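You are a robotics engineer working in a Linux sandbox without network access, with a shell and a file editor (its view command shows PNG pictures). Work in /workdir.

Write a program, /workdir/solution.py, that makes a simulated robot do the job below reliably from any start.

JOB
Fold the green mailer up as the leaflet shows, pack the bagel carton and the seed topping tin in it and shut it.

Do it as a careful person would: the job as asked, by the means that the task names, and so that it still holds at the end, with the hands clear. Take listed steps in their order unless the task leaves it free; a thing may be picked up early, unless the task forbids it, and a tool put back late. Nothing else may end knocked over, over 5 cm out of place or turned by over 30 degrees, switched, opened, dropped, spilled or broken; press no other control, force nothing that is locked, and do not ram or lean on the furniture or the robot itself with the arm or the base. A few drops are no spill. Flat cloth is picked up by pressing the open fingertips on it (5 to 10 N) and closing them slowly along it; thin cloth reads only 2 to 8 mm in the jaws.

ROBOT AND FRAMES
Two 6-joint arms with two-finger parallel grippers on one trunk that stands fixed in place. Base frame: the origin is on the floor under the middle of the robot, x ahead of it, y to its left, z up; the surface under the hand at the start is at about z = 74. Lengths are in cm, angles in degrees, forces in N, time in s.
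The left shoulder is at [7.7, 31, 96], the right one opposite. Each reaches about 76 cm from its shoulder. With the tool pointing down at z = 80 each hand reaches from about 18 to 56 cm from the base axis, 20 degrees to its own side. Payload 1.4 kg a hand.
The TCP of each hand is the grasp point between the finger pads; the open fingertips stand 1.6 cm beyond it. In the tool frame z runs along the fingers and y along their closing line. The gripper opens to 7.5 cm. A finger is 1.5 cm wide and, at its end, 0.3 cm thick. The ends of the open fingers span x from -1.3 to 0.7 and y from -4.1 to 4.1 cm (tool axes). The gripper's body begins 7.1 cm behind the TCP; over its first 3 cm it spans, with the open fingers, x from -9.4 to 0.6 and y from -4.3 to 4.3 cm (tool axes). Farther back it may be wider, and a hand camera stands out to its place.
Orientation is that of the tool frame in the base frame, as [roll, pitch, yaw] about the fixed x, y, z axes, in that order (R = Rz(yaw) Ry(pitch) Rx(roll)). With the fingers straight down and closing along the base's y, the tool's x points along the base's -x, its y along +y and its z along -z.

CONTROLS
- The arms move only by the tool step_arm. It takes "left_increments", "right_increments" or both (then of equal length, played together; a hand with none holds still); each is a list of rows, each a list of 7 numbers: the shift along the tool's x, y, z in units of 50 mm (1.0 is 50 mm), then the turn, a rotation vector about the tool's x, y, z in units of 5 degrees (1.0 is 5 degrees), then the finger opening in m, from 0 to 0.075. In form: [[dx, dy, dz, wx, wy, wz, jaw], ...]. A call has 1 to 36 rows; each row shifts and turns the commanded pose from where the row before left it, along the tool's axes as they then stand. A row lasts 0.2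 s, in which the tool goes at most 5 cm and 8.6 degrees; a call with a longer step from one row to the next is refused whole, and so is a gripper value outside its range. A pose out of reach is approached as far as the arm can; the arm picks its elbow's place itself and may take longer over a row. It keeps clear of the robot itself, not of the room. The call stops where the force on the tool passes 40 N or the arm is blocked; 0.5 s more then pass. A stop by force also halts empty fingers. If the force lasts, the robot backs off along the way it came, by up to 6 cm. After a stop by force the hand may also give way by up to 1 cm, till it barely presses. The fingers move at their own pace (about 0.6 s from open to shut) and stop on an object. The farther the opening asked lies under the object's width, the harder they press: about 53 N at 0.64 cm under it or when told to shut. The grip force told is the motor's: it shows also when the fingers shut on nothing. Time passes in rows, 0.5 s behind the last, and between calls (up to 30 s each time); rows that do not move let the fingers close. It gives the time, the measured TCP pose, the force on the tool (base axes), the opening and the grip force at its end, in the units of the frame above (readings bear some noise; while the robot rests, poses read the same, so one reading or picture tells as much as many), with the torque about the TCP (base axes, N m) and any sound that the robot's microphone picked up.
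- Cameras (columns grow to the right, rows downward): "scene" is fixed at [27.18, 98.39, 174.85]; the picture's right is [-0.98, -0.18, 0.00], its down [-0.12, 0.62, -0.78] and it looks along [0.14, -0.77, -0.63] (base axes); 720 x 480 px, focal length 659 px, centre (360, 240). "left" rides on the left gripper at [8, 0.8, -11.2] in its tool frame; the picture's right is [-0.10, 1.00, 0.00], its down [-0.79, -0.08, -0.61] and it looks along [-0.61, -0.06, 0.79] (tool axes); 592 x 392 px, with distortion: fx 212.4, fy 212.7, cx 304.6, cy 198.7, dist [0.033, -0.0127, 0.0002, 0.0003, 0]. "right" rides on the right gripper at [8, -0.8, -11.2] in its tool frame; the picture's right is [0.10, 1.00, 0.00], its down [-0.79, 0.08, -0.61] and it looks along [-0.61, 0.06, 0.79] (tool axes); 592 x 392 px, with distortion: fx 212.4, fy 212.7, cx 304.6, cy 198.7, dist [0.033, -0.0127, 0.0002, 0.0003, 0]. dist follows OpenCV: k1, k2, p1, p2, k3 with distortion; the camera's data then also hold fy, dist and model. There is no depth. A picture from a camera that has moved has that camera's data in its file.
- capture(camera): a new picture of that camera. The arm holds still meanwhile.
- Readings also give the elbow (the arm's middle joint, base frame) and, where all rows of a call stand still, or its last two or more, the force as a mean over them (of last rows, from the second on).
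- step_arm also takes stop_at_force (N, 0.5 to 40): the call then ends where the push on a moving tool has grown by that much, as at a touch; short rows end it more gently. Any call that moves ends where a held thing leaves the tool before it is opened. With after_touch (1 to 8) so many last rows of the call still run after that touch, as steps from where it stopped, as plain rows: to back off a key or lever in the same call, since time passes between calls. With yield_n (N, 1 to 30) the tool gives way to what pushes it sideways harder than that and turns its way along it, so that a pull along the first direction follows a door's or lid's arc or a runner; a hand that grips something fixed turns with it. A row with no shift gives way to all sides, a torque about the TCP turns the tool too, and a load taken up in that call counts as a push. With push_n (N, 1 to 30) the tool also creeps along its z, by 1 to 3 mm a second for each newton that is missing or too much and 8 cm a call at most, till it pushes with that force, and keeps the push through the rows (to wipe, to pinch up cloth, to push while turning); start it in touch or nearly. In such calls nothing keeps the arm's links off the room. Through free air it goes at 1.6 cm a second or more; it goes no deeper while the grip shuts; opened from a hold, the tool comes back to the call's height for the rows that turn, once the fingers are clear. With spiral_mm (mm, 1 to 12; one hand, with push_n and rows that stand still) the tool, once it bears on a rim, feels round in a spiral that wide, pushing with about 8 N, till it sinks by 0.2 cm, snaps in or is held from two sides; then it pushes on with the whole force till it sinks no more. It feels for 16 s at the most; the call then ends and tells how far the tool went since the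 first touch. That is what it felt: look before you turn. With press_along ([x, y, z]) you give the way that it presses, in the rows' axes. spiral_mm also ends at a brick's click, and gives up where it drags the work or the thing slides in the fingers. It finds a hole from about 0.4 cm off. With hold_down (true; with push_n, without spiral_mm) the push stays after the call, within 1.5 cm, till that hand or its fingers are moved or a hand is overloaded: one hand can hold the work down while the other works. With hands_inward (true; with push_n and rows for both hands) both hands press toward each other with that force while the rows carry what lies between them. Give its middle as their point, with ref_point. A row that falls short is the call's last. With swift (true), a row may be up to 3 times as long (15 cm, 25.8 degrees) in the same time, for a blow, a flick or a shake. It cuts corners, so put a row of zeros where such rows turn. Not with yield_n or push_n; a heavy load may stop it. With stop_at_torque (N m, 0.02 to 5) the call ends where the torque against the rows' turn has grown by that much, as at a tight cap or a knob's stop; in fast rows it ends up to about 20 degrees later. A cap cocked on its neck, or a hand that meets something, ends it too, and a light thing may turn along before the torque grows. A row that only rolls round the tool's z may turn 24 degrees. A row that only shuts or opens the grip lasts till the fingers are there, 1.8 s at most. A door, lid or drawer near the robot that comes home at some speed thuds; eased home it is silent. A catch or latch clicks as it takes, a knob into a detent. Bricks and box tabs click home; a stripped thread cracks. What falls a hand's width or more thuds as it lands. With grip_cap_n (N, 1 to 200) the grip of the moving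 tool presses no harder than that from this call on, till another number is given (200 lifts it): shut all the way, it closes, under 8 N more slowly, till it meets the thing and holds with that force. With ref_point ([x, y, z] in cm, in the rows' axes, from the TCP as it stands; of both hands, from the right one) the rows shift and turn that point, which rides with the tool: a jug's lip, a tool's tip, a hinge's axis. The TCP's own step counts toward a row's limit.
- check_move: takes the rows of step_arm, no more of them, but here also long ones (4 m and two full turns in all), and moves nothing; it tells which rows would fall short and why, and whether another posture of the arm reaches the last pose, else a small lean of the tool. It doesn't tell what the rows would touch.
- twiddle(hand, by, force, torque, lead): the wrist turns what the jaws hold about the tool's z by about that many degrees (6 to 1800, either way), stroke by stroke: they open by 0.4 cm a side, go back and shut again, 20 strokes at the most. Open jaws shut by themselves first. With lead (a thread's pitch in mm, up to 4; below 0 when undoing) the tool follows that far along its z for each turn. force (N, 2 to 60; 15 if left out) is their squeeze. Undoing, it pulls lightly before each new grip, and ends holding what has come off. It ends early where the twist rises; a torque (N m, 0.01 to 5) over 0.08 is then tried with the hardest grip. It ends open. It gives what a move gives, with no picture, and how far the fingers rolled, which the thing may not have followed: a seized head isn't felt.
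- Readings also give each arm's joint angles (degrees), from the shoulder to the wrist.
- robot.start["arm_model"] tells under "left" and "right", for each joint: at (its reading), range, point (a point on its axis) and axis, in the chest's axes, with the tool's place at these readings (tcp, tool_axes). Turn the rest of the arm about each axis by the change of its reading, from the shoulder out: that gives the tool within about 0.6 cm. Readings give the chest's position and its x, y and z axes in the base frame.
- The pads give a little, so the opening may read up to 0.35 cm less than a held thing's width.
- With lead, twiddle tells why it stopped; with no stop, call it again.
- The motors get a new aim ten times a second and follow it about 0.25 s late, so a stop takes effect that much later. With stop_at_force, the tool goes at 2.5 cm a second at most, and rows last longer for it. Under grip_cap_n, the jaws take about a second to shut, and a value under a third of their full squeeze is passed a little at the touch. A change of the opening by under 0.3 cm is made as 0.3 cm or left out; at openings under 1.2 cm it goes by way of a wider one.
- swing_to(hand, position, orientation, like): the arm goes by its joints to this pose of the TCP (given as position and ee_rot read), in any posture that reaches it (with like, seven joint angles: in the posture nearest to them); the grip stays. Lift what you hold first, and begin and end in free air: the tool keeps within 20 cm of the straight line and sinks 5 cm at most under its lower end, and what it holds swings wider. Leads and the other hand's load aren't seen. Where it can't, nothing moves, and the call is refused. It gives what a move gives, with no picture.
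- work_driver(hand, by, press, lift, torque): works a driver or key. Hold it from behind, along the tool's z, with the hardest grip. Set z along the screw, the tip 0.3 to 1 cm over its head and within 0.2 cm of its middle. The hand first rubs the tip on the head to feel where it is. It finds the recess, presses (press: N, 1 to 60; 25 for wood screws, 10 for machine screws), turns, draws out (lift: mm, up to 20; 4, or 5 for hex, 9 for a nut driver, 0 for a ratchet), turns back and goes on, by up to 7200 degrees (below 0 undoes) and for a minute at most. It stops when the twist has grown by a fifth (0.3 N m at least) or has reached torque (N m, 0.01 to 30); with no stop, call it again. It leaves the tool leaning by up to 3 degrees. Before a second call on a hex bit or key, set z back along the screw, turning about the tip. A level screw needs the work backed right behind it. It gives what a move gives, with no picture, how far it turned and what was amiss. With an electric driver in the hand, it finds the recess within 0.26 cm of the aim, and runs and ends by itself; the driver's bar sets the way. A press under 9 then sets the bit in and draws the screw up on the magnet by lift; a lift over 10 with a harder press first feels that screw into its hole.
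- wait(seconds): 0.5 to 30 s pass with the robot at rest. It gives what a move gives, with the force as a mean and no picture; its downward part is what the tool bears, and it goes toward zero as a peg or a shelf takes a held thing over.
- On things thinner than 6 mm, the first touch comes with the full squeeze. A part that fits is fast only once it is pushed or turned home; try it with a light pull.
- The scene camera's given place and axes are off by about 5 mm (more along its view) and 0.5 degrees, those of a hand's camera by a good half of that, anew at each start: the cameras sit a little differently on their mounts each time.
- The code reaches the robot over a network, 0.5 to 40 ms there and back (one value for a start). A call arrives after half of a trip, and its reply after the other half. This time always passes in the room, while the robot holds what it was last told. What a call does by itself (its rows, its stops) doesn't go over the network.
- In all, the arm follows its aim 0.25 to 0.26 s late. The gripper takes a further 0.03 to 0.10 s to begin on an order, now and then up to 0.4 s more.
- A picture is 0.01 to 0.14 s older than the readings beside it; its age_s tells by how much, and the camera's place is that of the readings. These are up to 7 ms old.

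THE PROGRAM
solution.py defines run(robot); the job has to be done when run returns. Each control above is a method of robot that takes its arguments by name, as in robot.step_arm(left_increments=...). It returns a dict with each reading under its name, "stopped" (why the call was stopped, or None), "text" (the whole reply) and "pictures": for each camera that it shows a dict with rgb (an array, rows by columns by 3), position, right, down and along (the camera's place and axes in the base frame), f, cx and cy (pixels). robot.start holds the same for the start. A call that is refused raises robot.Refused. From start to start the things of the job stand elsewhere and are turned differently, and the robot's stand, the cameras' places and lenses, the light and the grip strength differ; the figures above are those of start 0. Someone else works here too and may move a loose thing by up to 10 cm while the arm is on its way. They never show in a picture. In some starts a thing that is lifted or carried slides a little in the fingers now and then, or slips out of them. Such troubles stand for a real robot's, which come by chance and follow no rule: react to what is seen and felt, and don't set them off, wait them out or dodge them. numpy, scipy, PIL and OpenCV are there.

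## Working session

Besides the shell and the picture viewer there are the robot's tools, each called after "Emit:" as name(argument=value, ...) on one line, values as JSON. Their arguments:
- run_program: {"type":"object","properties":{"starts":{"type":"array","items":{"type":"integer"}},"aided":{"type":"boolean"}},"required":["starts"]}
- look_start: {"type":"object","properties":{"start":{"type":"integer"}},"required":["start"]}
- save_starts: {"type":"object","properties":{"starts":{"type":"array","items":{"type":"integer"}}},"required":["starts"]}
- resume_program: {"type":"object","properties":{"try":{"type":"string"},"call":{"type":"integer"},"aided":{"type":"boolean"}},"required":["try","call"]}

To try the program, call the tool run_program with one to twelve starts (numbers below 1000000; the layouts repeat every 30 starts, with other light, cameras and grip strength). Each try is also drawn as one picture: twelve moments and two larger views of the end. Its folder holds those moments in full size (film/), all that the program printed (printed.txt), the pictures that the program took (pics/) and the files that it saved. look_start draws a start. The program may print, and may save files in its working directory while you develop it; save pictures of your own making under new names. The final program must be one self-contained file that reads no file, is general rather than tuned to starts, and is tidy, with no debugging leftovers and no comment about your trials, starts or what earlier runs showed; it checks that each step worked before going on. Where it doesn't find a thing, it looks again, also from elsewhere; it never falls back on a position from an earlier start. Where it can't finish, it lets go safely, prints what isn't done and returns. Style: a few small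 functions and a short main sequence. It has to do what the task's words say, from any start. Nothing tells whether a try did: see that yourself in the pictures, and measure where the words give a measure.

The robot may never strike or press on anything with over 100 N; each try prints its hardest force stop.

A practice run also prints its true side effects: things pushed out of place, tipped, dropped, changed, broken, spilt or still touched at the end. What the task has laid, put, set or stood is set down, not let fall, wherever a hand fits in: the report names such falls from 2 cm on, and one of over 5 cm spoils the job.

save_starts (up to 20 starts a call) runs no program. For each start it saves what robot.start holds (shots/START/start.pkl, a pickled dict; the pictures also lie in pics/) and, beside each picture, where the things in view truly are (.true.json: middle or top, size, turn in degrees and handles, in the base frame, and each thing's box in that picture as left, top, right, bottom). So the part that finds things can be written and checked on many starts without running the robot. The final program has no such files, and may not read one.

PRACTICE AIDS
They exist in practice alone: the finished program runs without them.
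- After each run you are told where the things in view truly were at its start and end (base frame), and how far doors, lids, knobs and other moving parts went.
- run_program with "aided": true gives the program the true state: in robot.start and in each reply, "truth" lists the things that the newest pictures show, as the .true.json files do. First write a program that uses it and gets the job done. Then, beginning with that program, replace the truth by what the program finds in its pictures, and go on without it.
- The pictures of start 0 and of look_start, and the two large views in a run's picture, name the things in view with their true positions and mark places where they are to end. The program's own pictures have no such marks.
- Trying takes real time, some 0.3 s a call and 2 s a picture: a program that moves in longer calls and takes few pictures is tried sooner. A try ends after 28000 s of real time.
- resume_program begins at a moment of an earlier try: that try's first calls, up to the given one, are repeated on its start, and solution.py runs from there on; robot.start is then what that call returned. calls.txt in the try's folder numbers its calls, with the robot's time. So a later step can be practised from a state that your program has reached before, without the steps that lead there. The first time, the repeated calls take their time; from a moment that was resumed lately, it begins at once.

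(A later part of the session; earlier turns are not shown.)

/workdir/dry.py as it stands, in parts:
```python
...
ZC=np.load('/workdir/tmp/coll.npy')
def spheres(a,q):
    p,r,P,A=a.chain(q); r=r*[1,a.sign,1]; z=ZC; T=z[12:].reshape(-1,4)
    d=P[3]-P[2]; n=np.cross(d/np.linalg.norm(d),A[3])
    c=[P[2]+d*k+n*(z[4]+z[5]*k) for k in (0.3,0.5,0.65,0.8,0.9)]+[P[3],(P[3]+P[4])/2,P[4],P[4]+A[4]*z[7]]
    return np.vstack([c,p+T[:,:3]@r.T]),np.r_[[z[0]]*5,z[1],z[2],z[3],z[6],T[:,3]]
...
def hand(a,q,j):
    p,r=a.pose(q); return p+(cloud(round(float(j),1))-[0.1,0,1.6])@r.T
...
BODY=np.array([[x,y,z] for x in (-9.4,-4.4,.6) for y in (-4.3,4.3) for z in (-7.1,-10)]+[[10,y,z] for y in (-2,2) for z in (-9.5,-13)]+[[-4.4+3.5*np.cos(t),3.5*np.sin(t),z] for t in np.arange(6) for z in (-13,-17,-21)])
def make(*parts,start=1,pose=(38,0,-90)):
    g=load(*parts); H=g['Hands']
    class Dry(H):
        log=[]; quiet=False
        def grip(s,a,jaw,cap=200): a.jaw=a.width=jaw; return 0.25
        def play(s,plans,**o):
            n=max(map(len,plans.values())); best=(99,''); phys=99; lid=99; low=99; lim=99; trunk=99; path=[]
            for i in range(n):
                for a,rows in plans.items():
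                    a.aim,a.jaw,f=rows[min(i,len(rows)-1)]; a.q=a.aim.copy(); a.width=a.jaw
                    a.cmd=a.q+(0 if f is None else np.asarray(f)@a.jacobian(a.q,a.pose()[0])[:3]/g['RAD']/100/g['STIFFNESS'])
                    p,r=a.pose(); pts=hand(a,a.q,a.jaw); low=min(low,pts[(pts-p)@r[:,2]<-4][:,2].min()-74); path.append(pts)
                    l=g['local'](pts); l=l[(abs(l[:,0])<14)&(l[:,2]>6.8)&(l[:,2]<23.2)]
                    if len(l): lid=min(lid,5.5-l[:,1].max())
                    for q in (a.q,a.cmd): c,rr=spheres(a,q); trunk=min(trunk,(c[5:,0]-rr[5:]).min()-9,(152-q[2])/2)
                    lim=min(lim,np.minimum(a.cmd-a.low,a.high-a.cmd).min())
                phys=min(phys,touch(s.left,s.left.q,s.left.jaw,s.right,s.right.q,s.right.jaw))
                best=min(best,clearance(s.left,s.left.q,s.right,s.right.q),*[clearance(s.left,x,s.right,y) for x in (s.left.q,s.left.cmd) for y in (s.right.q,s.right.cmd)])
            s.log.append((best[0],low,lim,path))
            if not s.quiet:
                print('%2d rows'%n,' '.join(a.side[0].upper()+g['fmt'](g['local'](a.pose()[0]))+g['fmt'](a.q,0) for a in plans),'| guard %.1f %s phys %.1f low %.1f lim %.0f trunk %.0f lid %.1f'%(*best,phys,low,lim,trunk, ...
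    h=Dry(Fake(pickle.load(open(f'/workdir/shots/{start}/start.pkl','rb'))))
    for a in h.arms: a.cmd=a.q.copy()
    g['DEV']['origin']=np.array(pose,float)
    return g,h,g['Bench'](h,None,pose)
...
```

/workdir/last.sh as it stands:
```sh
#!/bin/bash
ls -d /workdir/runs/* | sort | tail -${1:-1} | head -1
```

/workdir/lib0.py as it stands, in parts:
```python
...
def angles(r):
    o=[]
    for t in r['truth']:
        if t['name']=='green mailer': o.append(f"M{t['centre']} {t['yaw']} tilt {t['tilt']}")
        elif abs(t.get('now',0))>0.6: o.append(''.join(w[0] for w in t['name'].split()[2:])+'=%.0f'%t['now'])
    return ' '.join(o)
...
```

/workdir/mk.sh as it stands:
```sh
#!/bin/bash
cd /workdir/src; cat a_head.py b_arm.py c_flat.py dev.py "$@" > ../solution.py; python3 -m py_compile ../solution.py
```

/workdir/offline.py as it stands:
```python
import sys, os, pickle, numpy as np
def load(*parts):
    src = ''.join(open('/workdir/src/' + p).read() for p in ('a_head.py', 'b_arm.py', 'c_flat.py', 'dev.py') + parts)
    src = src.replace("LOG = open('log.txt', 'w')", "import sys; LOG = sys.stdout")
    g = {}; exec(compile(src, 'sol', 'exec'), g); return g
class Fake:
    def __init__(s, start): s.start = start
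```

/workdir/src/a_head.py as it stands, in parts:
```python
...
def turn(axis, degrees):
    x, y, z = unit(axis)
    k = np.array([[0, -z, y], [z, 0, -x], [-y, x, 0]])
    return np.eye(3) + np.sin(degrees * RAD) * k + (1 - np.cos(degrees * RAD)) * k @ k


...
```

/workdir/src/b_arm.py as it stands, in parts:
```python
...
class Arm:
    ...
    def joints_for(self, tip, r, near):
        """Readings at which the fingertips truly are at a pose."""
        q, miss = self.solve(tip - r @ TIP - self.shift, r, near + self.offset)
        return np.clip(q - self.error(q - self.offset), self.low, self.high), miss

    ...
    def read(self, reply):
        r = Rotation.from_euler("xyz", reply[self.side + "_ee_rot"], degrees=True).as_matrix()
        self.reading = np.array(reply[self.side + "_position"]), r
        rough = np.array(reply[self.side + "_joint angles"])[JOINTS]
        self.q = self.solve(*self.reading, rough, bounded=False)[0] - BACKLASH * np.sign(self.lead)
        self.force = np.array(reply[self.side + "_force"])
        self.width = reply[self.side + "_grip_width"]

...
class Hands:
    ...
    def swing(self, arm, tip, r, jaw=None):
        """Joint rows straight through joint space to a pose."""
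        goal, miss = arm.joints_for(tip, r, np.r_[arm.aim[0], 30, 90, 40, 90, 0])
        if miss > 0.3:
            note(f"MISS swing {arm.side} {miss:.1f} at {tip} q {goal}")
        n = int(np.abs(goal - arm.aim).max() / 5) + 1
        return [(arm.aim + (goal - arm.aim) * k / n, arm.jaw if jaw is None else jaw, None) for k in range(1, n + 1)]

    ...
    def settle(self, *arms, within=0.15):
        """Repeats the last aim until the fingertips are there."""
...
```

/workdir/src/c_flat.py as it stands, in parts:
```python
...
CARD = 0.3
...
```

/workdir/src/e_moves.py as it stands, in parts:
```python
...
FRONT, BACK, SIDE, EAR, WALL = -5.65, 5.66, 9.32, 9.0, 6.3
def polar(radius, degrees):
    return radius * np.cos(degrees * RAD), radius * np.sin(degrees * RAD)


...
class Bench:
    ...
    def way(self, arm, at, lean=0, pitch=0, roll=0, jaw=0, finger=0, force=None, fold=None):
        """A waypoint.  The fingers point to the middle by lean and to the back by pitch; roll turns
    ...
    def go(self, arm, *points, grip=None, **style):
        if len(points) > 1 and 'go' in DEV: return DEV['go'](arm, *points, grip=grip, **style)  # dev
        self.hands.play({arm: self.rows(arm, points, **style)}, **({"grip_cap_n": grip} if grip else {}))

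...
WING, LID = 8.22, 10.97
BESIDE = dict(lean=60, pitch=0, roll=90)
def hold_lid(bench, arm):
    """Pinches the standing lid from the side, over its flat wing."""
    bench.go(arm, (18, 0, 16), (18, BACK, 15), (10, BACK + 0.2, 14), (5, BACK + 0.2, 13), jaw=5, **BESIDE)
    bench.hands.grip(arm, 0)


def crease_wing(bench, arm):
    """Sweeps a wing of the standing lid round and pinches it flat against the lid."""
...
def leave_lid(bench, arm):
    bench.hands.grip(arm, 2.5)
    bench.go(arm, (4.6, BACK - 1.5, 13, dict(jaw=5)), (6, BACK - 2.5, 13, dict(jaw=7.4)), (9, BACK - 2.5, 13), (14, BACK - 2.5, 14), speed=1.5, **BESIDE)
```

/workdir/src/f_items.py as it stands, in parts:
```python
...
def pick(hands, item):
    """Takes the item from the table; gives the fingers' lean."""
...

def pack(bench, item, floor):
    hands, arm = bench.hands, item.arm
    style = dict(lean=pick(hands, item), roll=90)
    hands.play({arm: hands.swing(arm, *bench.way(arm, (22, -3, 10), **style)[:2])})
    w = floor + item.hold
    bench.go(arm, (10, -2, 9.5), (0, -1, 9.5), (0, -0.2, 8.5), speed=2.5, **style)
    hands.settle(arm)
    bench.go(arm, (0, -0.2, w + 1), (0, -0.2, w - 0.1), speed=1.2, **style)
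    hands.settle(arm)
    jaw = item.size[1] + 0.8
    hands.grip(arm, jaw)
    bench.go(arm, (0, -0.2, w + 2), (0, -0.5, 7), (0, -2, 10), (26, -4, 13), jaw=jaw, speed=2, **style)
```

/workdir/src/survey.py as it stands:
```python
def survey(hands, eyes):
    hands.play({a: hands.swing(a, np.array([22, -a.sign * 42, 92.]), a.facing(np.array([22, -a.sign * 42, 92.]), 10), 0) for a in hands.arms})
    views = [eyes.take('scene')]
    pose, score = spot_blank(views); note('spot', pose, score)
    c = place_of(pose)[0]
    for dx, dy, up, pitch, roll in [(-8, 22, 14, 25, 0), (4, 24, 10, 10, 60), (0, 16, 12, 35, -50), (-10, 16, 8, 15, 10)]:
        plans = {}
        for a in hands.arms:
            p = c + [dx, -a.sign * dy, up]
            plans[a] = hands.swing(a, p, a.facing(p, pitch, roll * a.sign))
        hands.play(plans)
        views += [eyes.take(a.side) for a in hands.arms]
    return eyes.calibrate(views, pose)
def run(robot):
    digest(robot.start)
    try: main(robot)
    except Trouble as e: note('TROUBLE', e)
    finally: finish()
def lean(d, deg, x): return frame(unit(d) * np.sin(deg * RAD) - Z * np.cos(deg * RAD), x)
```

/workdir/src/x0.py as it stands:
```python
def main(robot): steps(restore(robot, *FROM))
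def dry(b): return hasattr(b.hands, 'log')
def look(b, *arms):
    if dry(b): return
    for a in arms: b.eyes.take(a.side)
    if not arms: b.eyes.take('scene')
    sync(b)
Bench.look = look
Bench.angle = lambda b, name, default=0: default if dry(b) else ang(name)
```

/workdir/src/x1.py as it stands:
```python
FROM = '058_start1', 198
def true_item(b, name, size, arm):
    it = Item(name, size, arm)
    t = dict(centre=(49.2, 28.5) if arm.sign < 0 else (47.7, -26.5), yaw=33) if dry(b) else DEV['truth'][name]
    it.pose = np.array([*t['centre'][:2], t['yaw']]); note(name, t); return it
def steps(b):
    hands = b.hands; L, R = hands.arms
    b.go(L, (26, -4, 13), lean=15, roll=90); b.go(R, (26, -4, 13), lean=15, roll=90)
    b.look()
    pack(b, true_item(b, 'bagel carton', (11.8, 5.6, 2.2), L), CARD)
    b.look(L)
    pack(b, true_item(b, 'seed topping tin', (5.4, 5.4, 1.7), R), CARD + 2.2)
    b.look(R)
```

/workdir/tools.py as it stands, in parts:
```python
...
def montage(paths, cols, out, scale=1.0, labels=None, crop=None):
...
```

View /workdir/tmp/m.png

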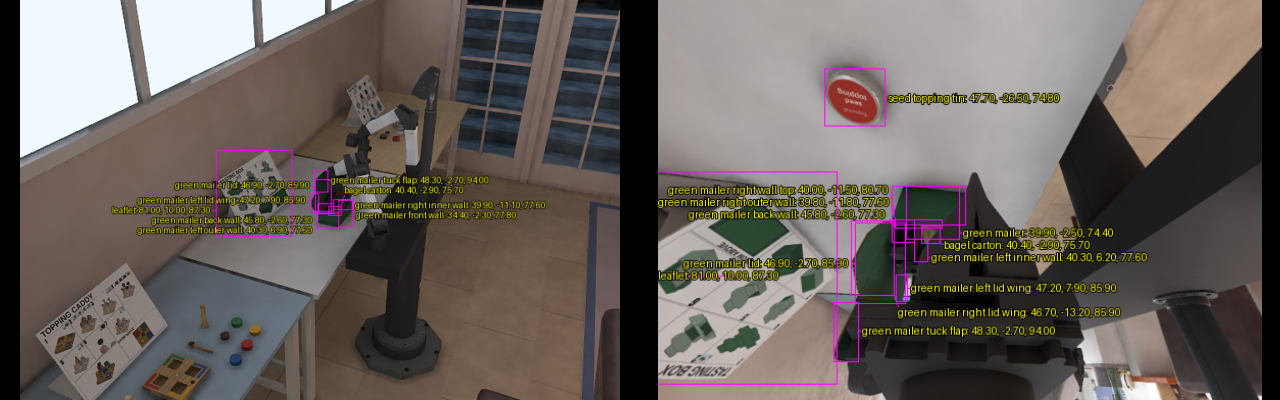

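```bash
cd /workdir && cat runs/059_start1/printed.txt | tail; python3 -c "
import pickle,numpy as np
np.set_printoptions(precision=1,suppress=True,linewidth=200)
d=pickle.load(open('runs/059_start1/dev.pkl','rb'))['states']
for n in range(205,217):
    a=d[n]['arms'][0]; print(n,a['q'],a['aim'],a['lead'],a['command'][0],a['reading'][0])
print(a['low'],a['high'])
from tools import *
f=sorted(glob.glob('runs/059_start1/film/*.png'))
montage([f[5],f[6],f[10]],3,'tmp/m.png',2.4,crop=(250,80,450,280))
"
```

```text
205 [ 0.7 44.5 92.5 31.  95.2 34.1] [ 0.8 44.4 92.4 31.2 95.2 34. ] [-0.4  0.7  0.6 -0.6  0.6  0.5] [48.8 28.9 76. ] [49.1 28.6 76.6]
206 [ 0.6 36.7 86.5 45.1 95.  33.8] [ 0.8 36.5 85.9 45.5 95.2 34. ] [-0.4 -0.7 -0.6  0.6 -0.6 -0.5] [49.3 28.6 85.5] [48.8 28.7 84.4]
207 [ 19.1  15.6 115.3  43.6  77.  -70.9] [ 19.3  15.5 114.4  44.4  77.  -70.5] [ 0.4 -0.7  0.6 -0.6 -0.6 -0.5] [36.9 19.1 86. ] [36.8 19.6 85.4]
208 [ 45.1  44.9  72.5  51.6  80.  -44.9] [ 44.9  45.   72.1  52.3  79.8 -44.7] [-0.4  0.7 -0.6 -0.6 -0.6 -0.5] [39.5 -3.  84.1] [39.2 -2.9 84.3]
209 [ 44.9  44.9  72.6  52.   79.8 -44.6] [ 44.9  45.   72.1  52.3  79.8 -44.7] [-0.4  0.7 -0.6  0.6 -0.6  0.5] [39.1 -2.6 84.1] [39.  -2.6 84.2]
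210 [ 44.9  44.9  72.6  52.   79.8 -44.6] [ 44.9  45.   72.1  52.3  79.8 -44.7] [-0.4  0.7 -0.6  0.6 -0.6  0.5] [39.1 -2.6 84.1] [39.  -2.7 84.2]
211 [ 44.9  44.9  72.6  52.   79.8 -44.6] [ 44.9  45.   72.1  52.3  79.8 -44.7] [-0.4  0.7 -0.6  0.6 -0.6  0.5] [39.1 -2.6 84.1] [39.  -2.7 84.2]
212 [ 44.8  51.1  78.6  36.6  79.8 -44.4] [ 44.9  51.3  78.6  39.5  79.8 -44.7] [-0.4  0.7  0.6 -0.6 -0.6  0.5] [38.9 -2.5 76.2] [40.1 -3.7 77.2]
213 [ 45.   51.1  78.5  37.8  79.8 -44.5] [ 44.9  51.3  78.6  39.5  79.8 -44.7] [ 0.4  0.7  0.6  0.6 -0.6 -0.5] [38.2 -2.6 76.1] [39.5 -3.6 77.2]
214 [ 44.9  51.1  78.5  37.8  79.7 -44.5] [ 44.9  51.3  78.6  39.5  79.8 -44.7] [ 0.4  0.7  0.6  0.6 -0.6 -0.5] [38.2 -2.6 76.1] [39.5 -3.6 77.2]
215 [ 44.9  51.1  78.5  37.8  79.7 -44.6] [ 44.9  51.3  78.6  39.5  79.8 -44.7] [ 0.4  0.7  0.6  0.6  0.6 -0.5] [38.4 -2.4 76.1] [39.6 -3.6 77.2]
216 [ 44.8  51.   78.6  37.2  79.7 -44.4] [ 44.9  51.3  78.6  39.5  79.8 -44.7] [ 0.4  0.7  0.6  0.6  0.6 -0.5] [38.4 -2.4 76.1] [39.8 -3.6 77.2]
[-146.  -86.    4.  -86.    4. -116.] [171. 116. 173.  86. 176. 116.]
```

View /workdir/tmp/m.png

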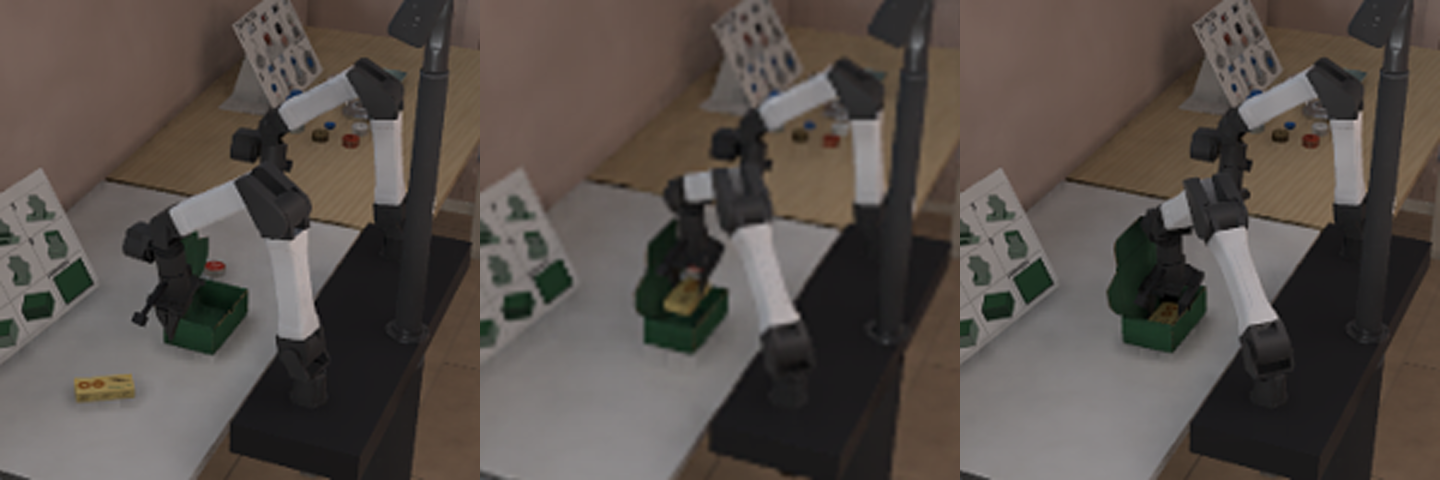

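```bash
cd /workdir && python3 - <<'EOF'
import re
s=open('dry.py').read()
s=s.replace("""                    l=g['local'](pts); l=l[(abs(l[:,0])<14)&(l[:,2]>6.8)&(l[:,2]<23.2)]
                    if len(l): lid=min(lid,5.5-l[:,1].max())
""","""                    l=g['local'](pts); l=l[(abs(l[:,0])<14)&(l[:,2]>6.8)&(l[:,2]<23.2)]
                    if len(l): lid=min(lid,5.5-l[:,1].max())
                    c,rr=spheres(a,a.q); wr=min(wr,(LIDT.query(g['local'](c[5:9]))[0]-np.minimum(rr[5:9],4.6)).min())
""").replace("phys=99; lid=99;","phys=99; wr=99; lid=99;").replace("lid %.1f'%(*best,phys,low,lim,trunk,lid)","lid %.1f wr %.1f'%(*best,phys,low,lim,trunk,lid,wr)")
s=s.replace("def make(","LIDT=cKDTree([[u,5.66,w] for u in np.arange(-13.6,13.7,.4) for w in np.arange(6.5,23.2,.4) if abs(u)<7.9 or 8<w<16])\ndef make(")
open('dry.py','w').write(s)
EOF
cat > tmp/p1.py <<'EOF'
import sys; sys.path.insert(0,'/workdir')
from dry import *
print(ZC[:12])
for pose in ((39.7,-2.6,-91),(37,0,-90),(41,2,-90)):
  g,h,b=make('e_moves.py',pose=pose); L=h.left
  for lean in (12,25,30,35,40,45):
    o=[]
    for u in (0,-1):
        w=b.way(L,(-u,-0.2,1.2),lean=lean,roll=90); q,m=L.joints_for(w[0],w[1],np.array([30,30,90,40,90,0.]))
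        c,rr=spheres(L,q); l=g['local'](c[5:9]); pts=g['local'](hand(L,q,6.4))
        wall=pts[(pts[:,0]<-8.4)&(pts[:,0]>-9.6)][:,2].min()
        o.append(f"{g['fmt'](l[3])} {(LIDT.query(l)[0]-np.minimum(rr[5:9],4.6)).min():.1f} wall {wall:.1f} low {pts[pts[:,0]<-9.6][:,2].min():.1f}")
    print(lean,*o)
EOF
python3 tmp/p1.py
```

```text
[ 2.84990187e+00  5.91070310e+00  4.84755072e+00  4.58274588e+00
  1.43338845e+00  2.35727351e+00  4.37552881e+00  4.34846823e-01
  9.27685357e-15 -7.33188786e-15  3.47591320e-15 -8.45783534e-15]
12 (3.7 2.9 20.8) -1.6 wall 10.6 low 9.9 (2.6 3.0 20.8) -1.7 wall 13.8 low 9.9
25 (-0.9 3.0 21.0) -1.7 wall 12.1 low 6.9 (-1.9 3.1 21.0) -1.8 wall 12.6 low 6.9
30 (-2.6 3.1 20.8) -1.8 wall 11.8 low 5.6 (-3.7 3.1 20.8) -1.8 wall 12.3 low 5.6
35 (-4.3 3.1 20.5) -1.8 wall 11.5 low 4.3 (-5.4 3.1 20.5) -1.8 wall 12.6 low 4.3
40 (-5.9 3.1 20.1) -1.8 wall 11.9 low 3.0 (-7.0 3.1 20.0) -1.8 wall 12.6 low 3.0
45 (-7.5 3.0 19.5) -1.7 wall 11.8 low 1.7 (-8.6 3.1 19.4) -1.6 wall 8.1 low 1.7
12 (3.7 2.9 20.7) -1.6 wall 10.6 low 9.9 (2.7 2.9 20.7) -1.6 wall 13.8 low 9.9
25 (-0.8 3.0 21.0) -1.7 wall 12.1 low 6.9 (-1.9 3.1 21.0) -1.8 wall 12.6 low 6.9
30 (-2.6 3.0 20.8) -1.7 wall 11.8 low 5.6 (-3.6 3.1 20.8) -1.8 wall 12.3 low 5.6
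35 (-4.3 3.0 20.5) -1.7 wall 11.5 low 4.3 (-5.3 3.1 20.4) -1.8 wall 12.6 low 4.3
40 (-5.9 3.0 20.0) -1.7 wall 11.9 low 3.0 (-7.0 3.1 20.0) -1.8 wall 12.6 low 3.0
45 (-7.5 3.0 19.5) -1.7 wall 11.8 low 1.7 (-8.6 3.1 19.4) -1.6 wall 8.1 low 1.7
12 (3.4 3.2 20.7) -1.9 wall 10.6 low 9.9 (2.4 3.2 20.7) -1.9 wall 13.8 low 9.9
25 (-1.1 3.3 20.9) -2.0 wall 12.1 low 6.9 (-2.2 3.3 20.8) -2.0 wall 12.6 low 6.9
30 (-2.9 3.3 20.7) -2.0 wall 11.8 low 5.6 (-3.9 3.4 20.6) -2.1 wall 12.3 low 5.6
35 (-4.6 3.3 20.3) -2.0 wall 11.5 low 4.3 (-5.6 3.4 20.3) -2.1 wall 12.6 low 4.3
40 (-6.2 3.3 19.8) -2.0 wall 11.9 low 3.0 (-7.3 3.4 19.8) -2.1 wall 12.6 low 3.0
45 (-7.8 3.3 19.2) -2.0 wall 11.8 low 1.7 (-8.9 3.4 19.1) -1.8 wall 8.1 low 1.7
```

```bash
cd /workdir && python3 - <<'EOF'
p='/workdir/src/f_items.py'; s=open(p).read()
s=s[:s.index('def pack(')]+'''def pack(bench, item, floor):
    """Sets the item down in the tray, with the hand tipped forward to keep the wrist off the lid."""
    hands, arm = bench.hands, item.arm
    v, w = 0.6, floor + item.hold + 0.3
    style = dict(lean=pick(hands, item), roll=90, fold=(np.array([0, v, w]), turn(X, 9)))
    hands.play({arm: hands.swing(arm, *bench.way(arm, (24, -2, 11), **style)[:2])})
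    bench.go(arm, (10, -1, 10.5), (0, 0, 10), (0, v, 8.5), speed=2.5, **style)
    hands.settle(arm)
    bench.go(arm, (0, v, w + 1), (0, v, w), speed=1.2, **style)
    jaw = item.size[1] + 0.8
    hands.grip(arm, jaw)
    bench.go(arm, (0, v, w + 2), (0, v, 7), (0, -1, 10.5), (26, -3, 13), jaw=jaw, speed=2, **style)
'''
open(p,'w').write(s)
EOF
python3 dry.py e_moves.py,f_items.py,x0.py,x1.py 39.7,-2.6,-91 | cut -c1-150; ./mk.sh e_moves.py f_items.py survey.py x0.py x1.py
```

```text
 9 rows L(-26.0 -4.0 13.0)(12 11 114 53 75 -79) | guard 30.7 body/body phys 30.3 low 17.4 lim 33 trunk 16 lid 99.0 wr 14.5
 9 rows R(26.0 -4.0 13.0)(2 8 117 55 75 -87) | guard 34.7 body/body phys 33.8 low 17.4 lim 29 trunk 15 lid 99.0 wr 14.8
bagel carton {'centre': (49.2, 28.5), 'yaw': 33}
23 rows L(-31.3 8.9 7.9)(2 39 84 46 97 34) | guard 38.6 body/body phys 36.4 low 12.4 lim 33 trunk 20 lid 99.0 wr 15.9
 5 rows L(-31.3 8.9 0.9)(2 46 90 34 97 34) | guard 43.7 cam/body phys 40.8 low 5.4 lim 42 trunk 28 lid 99.0 wr 15.5
 4 rows L(-31.3 8.9 8.9)(2 38 83 48 97 34) | guard 43.4 cam/body phys 40.7 low 7.4 lim 38 trunk 28 lid 99.0 wr 16.1
22 rows L(-24.0 -3.5 10.5)(18 8 124 36 81 -73) | guard 36.0 body/body phys 34.7 low 13.6 lim 38 trunk 14 lid 99.0 wr 13.3
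12 rows L(-0.0 -0.5 8.4)(48 40 82 43 88 -44) | guard 11.5 j5b/body phys 11.1 low 12.6 lim 42 trunk 15 lid 2.9 wr 3.7
 7 rows L(-0.0 0.6 1.5)(47 48 85 32 88 -45) | guard 11.3 j5b/body phys 10.6 low 5.7 lim 45 trunk 20 lid 1.8 wr 0.7
19 rows L(-26.0 -4.8 12.3)(15 2 126 40 80 -76) | guard 11.3 j5b/body phys 10.6 low 7.1 lim 40 trunk 13 lid 0.9 wr 1.0
seed topping tin {'centre': (47.7, -26.5), 'yaw': 33}
18 rows R(23.8 8.4 7.7)(5 36 90 42 90 0) | guard 36.8 body/body phys 34.2 low 12.2 lim 32 trunk 18 lid 99.0 wr 12.2
 5 rows R(23.8 8.4 0.7)(5 44 95 29 90 0) | guard 38.5 body/j4 phys 37.4 low 5.2 lim 47 trunk 25 lid 99.0 wr 8.4
 4 rows R(23.8 8.4 8.7)(5 35 89 44 90 0) | guard 38.6 body/j4 phys 38.2 low 7.2 lim 42 trunk 25 lid 99.0 wr 9.2
17 rows R(24.0 -3.2 10.5)(9 4 128 37 80 -80) | guard 34.7 body/body phys 33.4 low 13.5 lim 36 trunk 12 lid 99.0 wr 12.1
12 rows R(0.0 -0.2 8.4)(43 33 94 38 87 -47) | guard 11.7 body/body phys 10.6 low 12.6 lim 40 trunk 13 lid 2.5 wr 3.4
 5 rows R(0.0 0.6 3.5)(42 39 96 30 87 -48) | guard 11.6 body/j5 phys 10.4 low 7.7 lim 50 trunk 20 lid 1.8 wr 0.6
18 rows R(26.0 -4.5 12.3)(5 -1 128 42 79 -84) | guard 11.5 body/j5 phys 10.5 low 9.2 lim 32 trunk 12 lid 1.0 wr 1.4
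```

Emit:
resume_program(try="058_start1", call=198, aided=true)

```text
start 1: the program ran to its end; ended at 359 s after 34 calls; force stops 0; side effects: none; picture: runs/060_start1/film.png
truly, at the start (base frame, cm): green mailer middle [37.5, -7.0, 74.1], turned -91.0 degrees; bagel carton middle [49.2, 28.5, 75.1], turned 33.0 degrees; green mailer inside top [37.9, -7.0, 74.3], turned -91.0 degrees; seed topping tin middle [47.7, -26.5, 74.8], turned -11.0 degrees; green mailer right inner wall middle [37.3, -26.4, 74.1], turned to 0.0 degrees (shut 90.0, open 0.0); green mailer right wall top middle [37.3, -23.0, 74.1], turned to 0.0 degrees (shut 90.0, open 0.0); green mailer right front ear middle [28.7, -18.4, 74.1], turned to -0.0 degrees (shut 90.0, open 0.0); green mailer left inner wall middle [37.7, 12.4, 74.1], turned to 0.0 degrees (shut 90.0, open 0.0); green mailer right outer wall middle [37.3, -19.5, 74.1], turned to -0.0 degrees (shut 90.0, open 0.0); green mailer left wall top middle [37.7, 9.0, 74.1], turned to 0.0 degrees (shut 90.0, open 0.0); green mailer right back ear middle [46.0, -18.6, 74.1], turned to 0.0 degrees (shut 90.0, open 0.0)
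truly, at the end (base frame, cm): green mailer middle [39.6, -2.5, 74.1], turned -92.0 degrees; bagel carton middle [39.9, -2.1, 75.4], turned -91.0 degrees; seed topping tin middle [40.1, -2.6, 77.3], turned 73.0 degrees; green mailer right wall top middle [39.3, -11.5, 80.5], turned to 88.1 degrees (shut 90.0, open 0.0); green mailer left lid wing middle [45.8, 7.8, 86.0], turned to 0.0 degrees (shut 90.0, open 0.0); green mailer left wall top middle [39.8, 6.5, 80.5], turned to 89.0 degrees (shut 90.0, open 0.0); green mailer right front ear middle [36.1, -11.4, 77.2], turned to 89.5 degrees (shut 90.0, open 0.0); green mailer right outer wall middle [39.3, -11.9, 77.3], turned to 89.6 degrees (shut 90.0, open 0.0); green mailer left front ear middle [36.7, 6.6, 77.2], turned to 89.5 degrees (shut 90.0, open 0.0); green mailer left outer wall middle [39.9, 6.8, 77.3], turned to 89.6 degrees (shut 90.0, open 0.0); green mailer right inner wall middle [39.3, -11.2, 77.4], turned to 91.3 degrees (shut 90.0, open 0.0); green mailer left inner wall middle [39.8, 6.1, 77.4], turned to 90.3 degrees (shut 90.0, open 0.0); green mailer right back ear middle [42.5, -11.6, 77.2], turned to 89.5 degrees (shut 90.0, open 0.0); green mailer front wall middle [33.9, -2.4, 77.3], turned to 89.1 degrees (shut 90.0, open 0.0); green mailer lid middle [45.5, -2.7, 85.9], turned to -0.8 degrees (shut 90.0, open 0.0); green mailer tuck flap middle [45.7, -2.7, 94.2], turned to -0.1 degrees (shut 90.0, open 0.0)
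truly, parts that move: green mailer right inner wall turns from 90 (shut) to 0 (open) degrees: 0 at the start, 0 to 91.3 on the way, 91.3 at the end; green mailer right wall top turns from 90 (shut) to 0 (open) degrees: 0 at the start, 0 to 88.1 on the way, 88.1 at the end; green mailer right front ear turns from 90 (shut) to 0 (open) degrees: -0 at the start, -0 to 89.5 on the way, 89.5 at the end; green mailer left inner wall turns from 90 (shut) to 0 (open) degrees: 0 at the start, 0 to 90.3 on the way, 90.3 at the end; green mailer right outer wall turns from 90 (shut) to 0 (open) degrees: -0 at the start, -0 to 89.6 on the way, 89.6 at the end; green mailer left wall top turns from 90 (shut) to 0 (open) degrees: 0 at the start, 0 to 89 on the way, 89 at the end; green mailer right back ear turns from 90 (shut) to 0 (open) degrees: 0 at the start, 0 to 89.5 on the way, 89.5 at the end; green mailer left outer wall turns from 90 (shut) to 0 (open) degrees: 89.6 at the start, 89.6 to 89.6 on the way, 89.6 at the end
```

```bash
cd /workdir && cat $(./last.sh)/log.txt | cut -c1-200
```

```text
199  L(-26.1 -4.3 12.8) e(-0.1 -0.3 -0.2) F(1 2 -2) j0.0   
200  R(25.8 -4.1 12.8) e(-0.2 -0.1 -0.2) F(-2 -6 -1) j0.0   
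bagel carton {'name': 'bagel carton', 'centre': [49.2, 28.5, 75.1], 'size': [11.8, 5.6, 2.2], 'yaw': 33.0, 'tilt': 0, 'foot_top_z': [74.0, 76.2]}
202  L(-31.1 9.1 7.8) e(0.1 0.1 -0.0) F(0 -8 0) j7.5   
203  L(-31.2 9.0 0.9) e(0.0 0.0 -0.0) F(0 -0 1) j7.5   
204  L(-31.2 8.9 0.8) e(-0.0 -0.0 -0.0) F(1 -2 2) j5.5   
205  L(-31.2 8.9 0.8) e(-0.0 -0.0 -0.0) F(1 -2 2) j5.5   
206  L(-31.2 8.7 8.5) e(-0.1 -0.3 -0.3) F(0 -4 -3) j5.5   
207  L(-24.1 -3.7 10.1) e(-0.1 -0.2 -0.3) F(0 5 -0) j5.5   
208  L(-0.1 -0.8 8.2) e(-0.1 -0.2 -0.2) F(-3 -4 0) j5.5   
209  L(-0.2 -0.7 8.2) e(-0.2 -0.2 -0.2) F(-5 -5 -1) j5.5   
210  L(-0.2 -0.6 8.2) e(-0.2 -0.1 -0.2) F(-4 -4 -0) j5.5   
211  L(-0.2 -0.6 8.2) e(-0.2 -0.1 -0.2) F(-3 -4 -1) j5.5   
212  L(-0.1 0.2 1.7) e(-0.1 -0.4 0.3) F(-0 -3 5) j5.5   
213  L(-0.1 0.5 1.8) e(-0.0 -0.1 0.3) F(-1 -2 2) j6.4 M(39.6 -2.5 -92)  
214  L(-26.0 -4.9 12.2) e(-0.0 -0.1 -0.1) F(3 5 -1) j6.4   
seed topping tin {'name': 'seed topping tin', 'centre': [47.7, -26.5, 74.8], 'size': [5.4, 5.4, 1.7], 'yaw': -11.0, 'tilt': 0, 'foot_top_z': [74.0, 75.7]}
216  R(23.5 9.0 7.6) e(-0.2 0.1 -0.1) F(-0 -1 1) j7.5 rbe=90  
217  R(23.5 8.8 0.5) e(-0.2 -0.1 -0.2) F(-1 -0 3) j7.5 fw=89  
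218  R(23.5 8.8 0.5) e(-0.2 -0.1 -0.2) F(-1 -4 0) j7.5   
219  R(23.5 8.8 0.5) e(-0.2 -0.1 -0.2) F(-1 -5 0) j7.5   
220  R(23.5 9.0 0.7) e(-0.2 0.1 0.0) F(-1 -3 -1) j7.5   
221  R(23.6 9.1 0.7) e(-0.1 0.1 0.1) F(-0 -0 -0) j5.3   
222  R(23.6 9.1 0.8) e(-0.1 0.1 0.1) F(0 -0 0) j5.3   
223  R(23.7 8.7 8.3) e(-0.0 -0.2 -0.3) F(1 -1 -4) j5.3   
224  R(23.8 -3.2 10.2) e(-0.2 -0.1 -0.3) F(-2 7 0) j5.3 fw=89  
225  R(-0.2 -0.3 8.3) e(-0.2 -0.1 -0.1) F(4 -5 -0) j5.3   
226  R(0.1 -0.3 8.1) e(0.1 -0.1 -0.3) F(-3 4 -1) j5.3   
227  R(0.2 -0.4 8.1) e(0.2 -0.2 -0.3) F(3 -4 -3) j5.3   
228  R(-0.1 -0.1 8.4) e(-0.1 0.1 -0.1) F(1 -2 -3) j5.3   
229  R(-0.2 0.5 3.7) e(-0.2 -0.1 0.2) F(-1 -1 4) j5.3   
230  R(-0.1 0.4 3.4) e(-0.1 -0.2 -0.1) F(-1 -1 2) j6.2   
231  R(25.9 -4.4 12.2) e(-0.1 0.1 -0.1) F(-2 3 -0) j6.2   
```

```bash
cd /workdir && cat >> src/e_moves.py <<'EOF'


def crease_tuck(bench, arm, to=90, lean=35):
    """Pinches the tuck flap of the standing lid and turns it forward."""
    hinge = np.array([0, BACK, CARD / 2 + WALL + LID])
    grasp = 2, BACK, hinge[2] + 3
    style = dict(lean=lean, roll=90)
    bench.go(arm, (16, 0, 22), (5, BACK, 26), grasp, jaw=4, speed=3, **style)
    bench.hands.grip(arm, 0)
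    bench.go(arm, *[(*grasp, dict(fold=(hinge, turn(X, angle)), force=-2 * Z)) for angle in np.linspace(0, to, 8)], speed=1, **style)
    bench.go(arm, *[(*grasp, dict(fold=(hinge, turn(X, angle)))) for angle in np.linspace(to, 0.55 * to - 5, 4)], speed=1, **style)
    bench.hands.grip(arm, 3)
    bench.go(arm, (4, BACK, hinge[2] + 8), jaw=3, fold=(hinge, turn(X, 0.55 * to - 5)), **style)
EOF
cat > src/x1.py <<'EOF'
FROM = '060_start1', 232
def steps(b):
    hands = b.hands; L, R = hands.arms
    if not dry(b):
        hold_lid(b, L)
        b.look(R)
        crease_wing(b, R)
        b.look(R)
        hands.grip(L, 4); b.go(L, (10, BACK, 14), (18, BACK, 15), jaw=4, **BESIDE)
        crease_wing(b, L)
        b.look(L)
        leave_lid(b, R); b.look(R)
        leave_lid(b, L); b.look(L)
    b.go(L, (22, -3, 14), lean=30, roll=60)
    crease_tuck(b, R)
    b.look(L)
EOF
python3 dry.py e_moves.py,f_items.py,x0.py,x1.py 39.7,-2.6,-91 | cut -c1-150;python3 dry.py e_moves.py,f_items.py,x0.py,x1.py 36,2,-91 | cut -c1-150; ./mk.sh e_moves.py f_items.py survey.py x0.py x1.py
```

```text
 6 rows L(-22.0 -3.0 14.0)(8 16 106 53 60 -52) | guard 30.9 body/body phys 30.4 low 17.4 lim 33 trunk 16 lid 99.0 wr 14.9
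18 rows R(2.0 5.7 20.4)(25 32 70 60 59 -59) | guard 18.9 body/body phys 16.3 low 19.0 lim 11 trunk 15 lid -3.5 wr 12.1
MISS right 0.8 at [42.36 -4.65 91.75] q [ 45.19  28.66 154.56 -86.   100.98 -85.28]
MISS right 8.3 at [42.32 -4.65 91.42] q [ 45.42  37.8  156.26 -86.   101.45 -89.98]
15 rows R(3.7 1.1 10.0)(45 38 156 -86 101 -90) | guard 16.6 body/body phys 15.3 low 7.8 lim 3 trunk -2 lid -1.5 wr 12.0
MISS right 0.8 at [40.91 -6.08 84.92] q [ 45.42  37.79 156.29 -86.   101.45 -89.98]
MISS right 1.9 at [41.11 -5.88 85.85] q [ 45.42  37.79 156.3  -86.   101.45 -89.98]
MISS right 3.0 at [41.31 -5.67 86.78] q [ 45.42  37.78 156.31 -86.   101.45 -89.98]
MISS right 4.1 at [41.52 -5.47 87.7 ] q [ 45.42  37.78 156.32 -86.   101.45 -89.98]
MISS right 5.1 at [41.72 -5.26 88.63] q [ 45.42  37.78 156.32 -86.   101.45 -89.98]
MISS right 6.2 at [41.92 -5.06 89.56] q [ 45.42  37.79 156.31 -86.   101.45 -89.98]
MISS right 7.3 at [42.12 -4.85 90.49] q [ 45.42  37.79 156.29 -86.   101.45 -89.98]
MISS right 8.3 at [42.32 -4.65 91.42] q [ 45.42  37.8  156.26 -86.   101.45 -89.98]
MISS right 2.3 at [42.36 -4.65 91.68] q [ 45.26  30.69 154.69 -86.   101.13 -86.28]
17 rows R(2.0 3.6 19.6)(37 2 130 -7 84 -64) | guard 16.6 body/body phys 15.3 low 7.8 lim 0 trunk -2 lid 1.5 wr 13.1
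 2 rows R(4.0 0.0 23.1)(38 -10 132 3 86 -63) | guard 18.0 body/body phys 16.8 low 21.7 lim 41 trunk 8 lid 2.2 wr 15.6
 6 rows L(-22.0 -3.0 14.0)(0 9 115 56 60 -61) | guard 30.9 body/body phys 30.4 low 17.4 lim 30 trunk 12 lid 99.0 wr 15.2
18 rows R(2.0 5.7 20.4)(33 28 76 54 62 -50) | guard 18.9 body/body phys 16.3 low 19.0 lim 19 trunk 11 lid -3.5 wr 12.3
MISS right 6.3 at [38.62 -0.05 91.42] q [ 57.59  38.37 152.21 -86.   113.63 -89.97]
15 rows R(3.2 1.9 11.8)(58 38 152 -86 114 -90) | guard 16.6 body/body phys 15.3 low 8.5 lim 2 trunk -0 lid -1.5 wr 12.3
MISS right 0.9 at [38.   -1.02 86.74] q [ 57.59  38.37 152.23 -86.   113.63 -89.98]
MISS right 1.9 at [38.13 -0.83 87.68] q [ 57.59  38.37 152.24 -86.   113.63 -89.98]
MISS right 3.0 at [38.25 -0.63 88.61] q [ 57.59  38.37 152.25 -86.   113.63 -89.97]
MISS right 4.1 at [38.38 -0.44 89.55] q [ 57.59  38.37 152.24 -86.   113.63 -89.97]
MISS right 5.2 at [38.5  -0.24 90.48] q [ 57.59  38.37 152.23 -86.   113.63 -89.97]
MISS right 6.3 at [38.62 -0.05 91.42] q [ 57.59  38.37 152.21 -86.   113.63 -89.97]
MISS right 1.0 at [38.66 -0.05 91.68] q [ 57.4   31.38 151.48 -86.   113.25 -85.31]
15 rows R(2.0 3.6 19.6)(48 3 129 -7 93 -57) | guard 16.6 body/body phys 15.3 low 8.5 lim 0 trunk -0 lid 1.5 wr 13.3
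 2 rows R(4.0 0.1 23.1)(51 -9 131 3 96 -56) | guard 18.0 body/body phys 16.8 low 21.7 lim 42 trunk 5 lid 2.2 wr 15.9
```

```bash
cd /workdir && cat > tmp/p1.py <<'EOF'
import sys; sys.path.insert(0,'/workdir')
from dry import *
for pose in ((39.7,-2.6,-91),(36,2,-90),(42,0,-90)):
  g,h,b=make('e_moves.py',pose=pose); R=h.right
  X=g['X']; turn=g['turn']; hinge=np.array([0,5.66,17.42])
  for lean,roll in ((20,90),(35,90),(50,90),(60,90),(70,90),(50,-90),(60,-90),(75,-90)):
    q=np.array([30,30,90,40,90,0.]); o=''
    for a in range(0,121,10):
        w=b.way(R,(3.5,5.66,20.4),lean=lean,roll=roll,fold=(hinge,turn(X,a))); q,m=R.joints_for(w[0],w[1],q)
        c,rr=spheres(R,q); tr=min((c[5:,0]-rr[5:]).min()-9,(152-q[2])/2)
        o+=' %3.0f/%-3.0f'%(np.minimum(q-R.low,R.high-q).min(),tr) if m<0.2 else '    -   '
    print(pose,lean,roll,o)
EOF
python3 tmp/p1.py
```

```text
(39.7, -2.6, -91) 20 90   11/29   29/24   44/20   59/16   55/13   44/10   35/7    27/3    13/1      -       -       -       -   
(39.7, -2.6, -91) 35 90   25/28   41/24   55/20   54/16   46/12   36/7    27/3    20/-1    5/-2     -       -       -       -   
(39.7, -2.6, -91) 50 90   39/28   43/24   47/20   50/15   40/10   31/5    23/1    17/-2    0/-3     -       -       -       -   
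(39.7, -2.6, -91) 60 90   29/27   32/23   36/18   39/13   38/8    30/4    23/1    18/-1     -       -       -       -       -   
(39.7, -2.6, -91) 70 90   19/25   22/20   24/16   27/12   29/8    30/5    25/2    15/0      -       -       -       -       -   
(39.7, -2.6, -91) 50 -90    9/27    9/23   10/18   11/14   12/10   14/7    17/4    20/2     4/1      -       -       -       -   
(39.7, -2.6, -91) 60 -90    8/25    8/21    9/17   11/14   12/11   15/8    17/6    20/5     6/5      -       -       -       -   
(39.7, -2.6, -91) 75 -90     -       -      1/16    4/15    7/13   11/12   15/11   18/11   10/10    1/11     -       -       -   
(36, 2, -90) 20 90   15/25   30/21   44/17   58/13   57/10   47/7    38/5    31/3    17/2      -       -       -       -   
(36, 2, -90) 35 90   31/25   45/20   59/16   56/13   46/9    36/7    28/4    22/0     7/-1     -       -       -       -   
(36, 2, -90) 50 90   42/24   47/20   53/16   47/13   38/8    29/4    22/1    17/-2    0/-3     -       -       -       -   
(36, 2, -90) 60 90   33/23   37/20   41/15   42/11   34/7    27/3    21/-0   15/-2     -       -       -       -       -   
(36, 2, -90) 70 90   24/20   27/16   31/12   34/9    32/5    26/2    21/0    10/-2     -       -       -       -       -   
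(36, 2, -90) 50 -90     -      0/18    1/14    3/11    6/7     9/4    13/2    17/0     0/-1     -       -       -       -   
(36, 2, -90) 60 -90     -       -      0/13    2/10    5/8     9/5    13/4    15/3     2/2      -       -       -       -   
(36, 2, -90) 75 -90     -       -       -       -       -      4/9    10/8    13/8     5/8      -       -       -       -   
(42, 0, -90) 20 90    0/31   24/27   41/23   57/19   57/15   52/12   43/10   35/7    17/5      -       -       -       -   
(42, 0, -90) 35 90   21/31   38/26   54/22   55/18   52/15   43/11   34/7    28/3     9/2      -       -       -       -   
(42, 0, -90) 50 90   36/30   44/26   48/22   52/19   48/13   38/9    31/5    25/2     5/1      -       -       -       -   
(42, 0, -90) 60 90   30/29   33/26   37/22   40/17   43/12   37/8    31/5    21/3     4/1      -       -       -       -   
(42, 0, -90) 70 90   20/29   23/24   26/20   28/15   31/12   33/8    32/6    18/4     4/3      -       -       -       -   
(42, 0, -90) 50 -90    6/31    6/27    7/22    9/18   11/14   13/11   16/8    19/6     9/5      -       -       -       -   
(42, 0, -90) 60 -90    4/29    5/25    6/21    8/18   10/15   13/12   16/10   19/9    11/9      -       -       -       -   
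(42, 0, -90) 75 -90     -       -       -      1/19    4/17    9/16   13/15   17/15   15/15    7/15     -       -       -   
```

```bash
cd /workdir && python3 - <<'EOF'
p='/workdir/src/e_moves.py'; s=open(p).read()
s=s[:s.index('def crease_tuck')]+'''def on_lid(lid, tuck, along, out=0.0, u=2, **style):
    """A point on the tuck flap, or before its hinge on the lid, with the hinges at these angles."""
    w, v = polar(LID + min(along, 0), lid) + np.array(polar(max(along, 0), lid + tuck)) + polar(out, lid + tuck * (along > 0) - 90)
    return u, BACK - v, CARD / 2 + WALL + w, style


def tuck_in(bench, arm):
    """Pinches the tuck flap and turns it forward, then leads it into the tray with one fingertip."""
    def at(lid, tuck, out=0.0, **style):
        return on_lid(lid, tuck, 3.6, out, **style)
    style = dict(lean=15, roll=90, finger=1)
    bench.go(arm, (16, 0, 24), (4, BACK, 27), at(0, 0, pitch=8), pitch=8, jaw=4, speed=3, **dict(style, finger=0))
    bench.hands.grip(arm, 0)
    bench.go(arm, *[at(-a / 12, a, pitch=a * 0.9, force=-2 * Z) for a in range(10, 71, 10)], speed=1, **style)
    bench.go(arm, at(-4, 75, 0.15, pitch=58, jaw=1.5), at(-2, 80, 0.15, pitch=50, jaw=3.5), at(0, 85, 0.15, pitch=40, jaw=5),
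             at(5, 95, 0.15, pitch=30), speed=0.6, force=-2 * Z, **style)
    bench.go(arm, *[at(lid, 112, 0.3) for lid in (12, 25, 35, 45, 55, 62, 68)], pitch=32, jaw=5, speed=1, **style)
    bench.go(arm, at(66, 108, 2), (2, -8, 14), pitch=32, jaw=5, speed=1, **style)


def press_lid(bench, arm):
    bench.go(arm, on_lid(62, 0, -2, 4), *[on_lid(lid, 0, -2, 0.15) for lid in (62, 70, 78, 85, 90)],
             on_lid(90, 0, -2, force=-5 * Z), on_lid(90, 0, -2, 1), on_lid(90, 0, -2, 6), lean=10, pitch=10, roll=90, speed=1.5)
EOF
open(p,'w').write(s) if 0 else None
EOF
python3 - <<'EOF'
print(open('/workdir/src/e_moves.py').read()[-300:])
EOF
```

```text
  File "<stdin>", line 2
    s=s[:s.index('def crease_tuck')]+'''def on_lid(lid, tuck, along, out=0.0, u=2, **style):
                                     ^
SyntaxError: unterminated triple-quoted string literal (detected at line 24)
bash: syntax error near unexpected token `p,'w''
bash: `open(p,'w').write(s) if 0 else None'
```

```bash
cd /workdir && python3 - <<'EOF'
p='/workdir/src/e_moves.py'; s=open(p).read()
open(p,'w').write(s[:s.index('def crease_tuck')])
EOF
cat >> src/e_moves.py <<'EOF'
def on_lid(lid, tuck, along, out=0.0, u=2, **style):
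    """A point on the tuck flap, or before its hinge on the lid, with the hinges at these angles."""
    w, v = np.sum([polar(LID + min(along, 0), lid), polar(max(along, 0), lid + tuck), polar(out, lid + tuck - 90)], 0)
    return u, BACK - v, CARD / 2 + WALL + w, style


def tuck_in(bench, arm):
    """Pinches the tuck flap and turns it forward, then leads it into the tray with one fingertip."""
    def at(lid, tuck, out=0.0, **style):
        return on_lid(lid, tuck, 3.6, out, **style)
    style = dict(lean=15, roll=90, finger=1)
    bench.go(arm, (16, 0, 24), (4, BACK, 27), at(0, 0, pitch=8), pitch=8, jaw=4, speed=3, **dict(style, finger=0))
    bench.hands.grip(arm, 0)
    bench.go(arm, *[at(-a / 12, a, pitch=a * 0.9, force=-2 * Z) for a in range(10, 71, 10)], speed=1, **style)
    bench.go(arm, at(-4, 75, 0.15, pitch=58, jaw=1.5), at(-2, 80, 0.15, pitch=50, jaw=3.5), at(0, 85, 0.15, pitch=40, jaw=5),
             at(5, 95, 0.15, pitch=30), speed=0.6, force=-2 * Z, **style)
    bench.go(arm, *[at(lid, 112, 0.3) for lid in (12, 25, 35, 45, 55, 62, 68)], pitch=32, jaw=5, speed=1, **style)
    bench.go(arm, at(66, 108, 2), (2, -8, 14), pitch=32, jaw=5, speed=1, **style)


def press_lid(bench, arm):
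    bench.go(arm, on_lid(62, 0, -2, 4), *[on_lid(lid, 0, -2, 0.15) for lid in (62, 70, 78, 85, 90)],
             on_lid(90, 0, -2, force=-5 * Z), on_lid(90, 0, -2, 1), on_lid(90, 0, -2, 6), lean=10, pitch=10, roll=90, speed=1.5)
EOF
sed -i 's/    crease_tuck(b, R)/    b.look(L)\n    if not dry(b): slow(b)\n    tuck_in(b, R)\n    b.look(L)\n    press_lid(b, R)/' src/x1.py
python3 dry.py e_moves.py,f_items.py,x0.py,x1.py 39.7,-2.6,-91 | cut -c1-150; ./mk.sh e_moves.py f_items.py survey.py x0.py x1.py
```

```text
 6 rows L(-22.0 -3.0 14.0)(8 16 106 53 60 -52) | guard 30.9 body/body phys 30.4 low 17.4 lim 33 trunk 16 lid 99.0 wr 14.9
17 rows R(2.0 5.7 21.0)(34 36 60 69 83 -53) | guard 14.1 body/body phys 12.2 low 19.5 lim 2 trunk 15 lid -2.7 wr 13.4
13 rows R(2.0 3.5 18.9)(53 15 126 -16 131 -48) | guard 12.2 body/body phys 10.9 low 18.7 lim 19 trunk 8 lid -0.3 wr 13.3
 8 rows R(2.3 3.3 18.1)(42 16 102 29 101 -45) | guard 12.6 body/body phys 11.1 low 19.6 lim 50 trunk 9 lid -0.6 wr 11.9
15 rows R(2.3 -2.7 8.2)(50 18 126 4 106 -39) | guard 13.1 body/body phys 11.8 low 9.8 lim 47 trunk 10 lid 0.3 wr 11.6
 9 rows R(2.3 -5.9 15.3)(55 6 122 21 108 -35) | guard 14.5 body/body phys 13.0 low 10.1 lim 45 trunk 7 lid 6.8 wr 12.8
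17 rows R(2.0 -3.3 12.4)(45 24 99 43 90 -43) | guard 11.1 body/j5 phys 10.6 low 10.6 lim 37 trunk 10 lid 3.5 wr 5.4
```

```bash
cd /workdir && sed -i 's/    style = dict(lean=15, roll=90, finger=1)/    style = dict(lean=20, roll=90, finger=-1)/; s/(16, 0, 24), (4, BACK, 27), at(0, 0, pitch=8), pitch=8, jaw=4/(16, 0, 24), (4, BACK - 1, 25), at(0, 0, pitch=8), pitch=15, jaw=4/' src/e_moves.py
python3 dry.py e_moves.py,f_items.py,x0.py,x1.py 39.7,-2.6,-91 | cut -c1-150; ./mk.sh e_moves.py f_items.py survey.py x0.py x1.py
```

```text
 6 rows L(-22.0 -3.0 14.0)(8 16 106 53 60 -52) | guard 30.9 body/body phys 30.4 low 17.4 lim 33 trunk 16 lid 99.0 wr 14.9
16 rows R(2.0 5.7 21.0)(33 32 66 63 78 -53) | guard 15.2 body/body phys 13.0 low 19.4 lim 23 trunk 15 lid -2.7 wr 13.4
13 rows R(2.0 3.5 18.9)(52 13 128 -19 128 -46) | guard 12.5 body/body phys 11.2 low 18.4 lim 24 trunk 8 lid -0.3 wr 13.4
12 rows R(1.6 -1.0 15.7)(47 10 116 19 100 -40) | guard 12.8 body/body phys 11.3 low 17.1 lim 45 trunk 8 lid 2.0 wr 13.2
15 rows R(1.6 -6.9 5.7)(56 18 136 -8 107 -32) | guard 13.5 body/body phys 12.4 low 7.2 lim 37 trunk 6 lid 4.6 wr 13.3
 9 rows R(1.6 -10.1 12.8)(61 3 132 12 110 -28) | guard 15.9 fing/body phys 15.0 low 7.5 lim 35 trunk 3 lid 11.0 wr 17.0
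20 rows R(2.0 -3.3 12.4)(45 24 99 43 90 -43) | guard 11.1 body/j5 phys 10.6 low 10.6 lim 37 trunk 5 lid 3.5 wr 5.4
```

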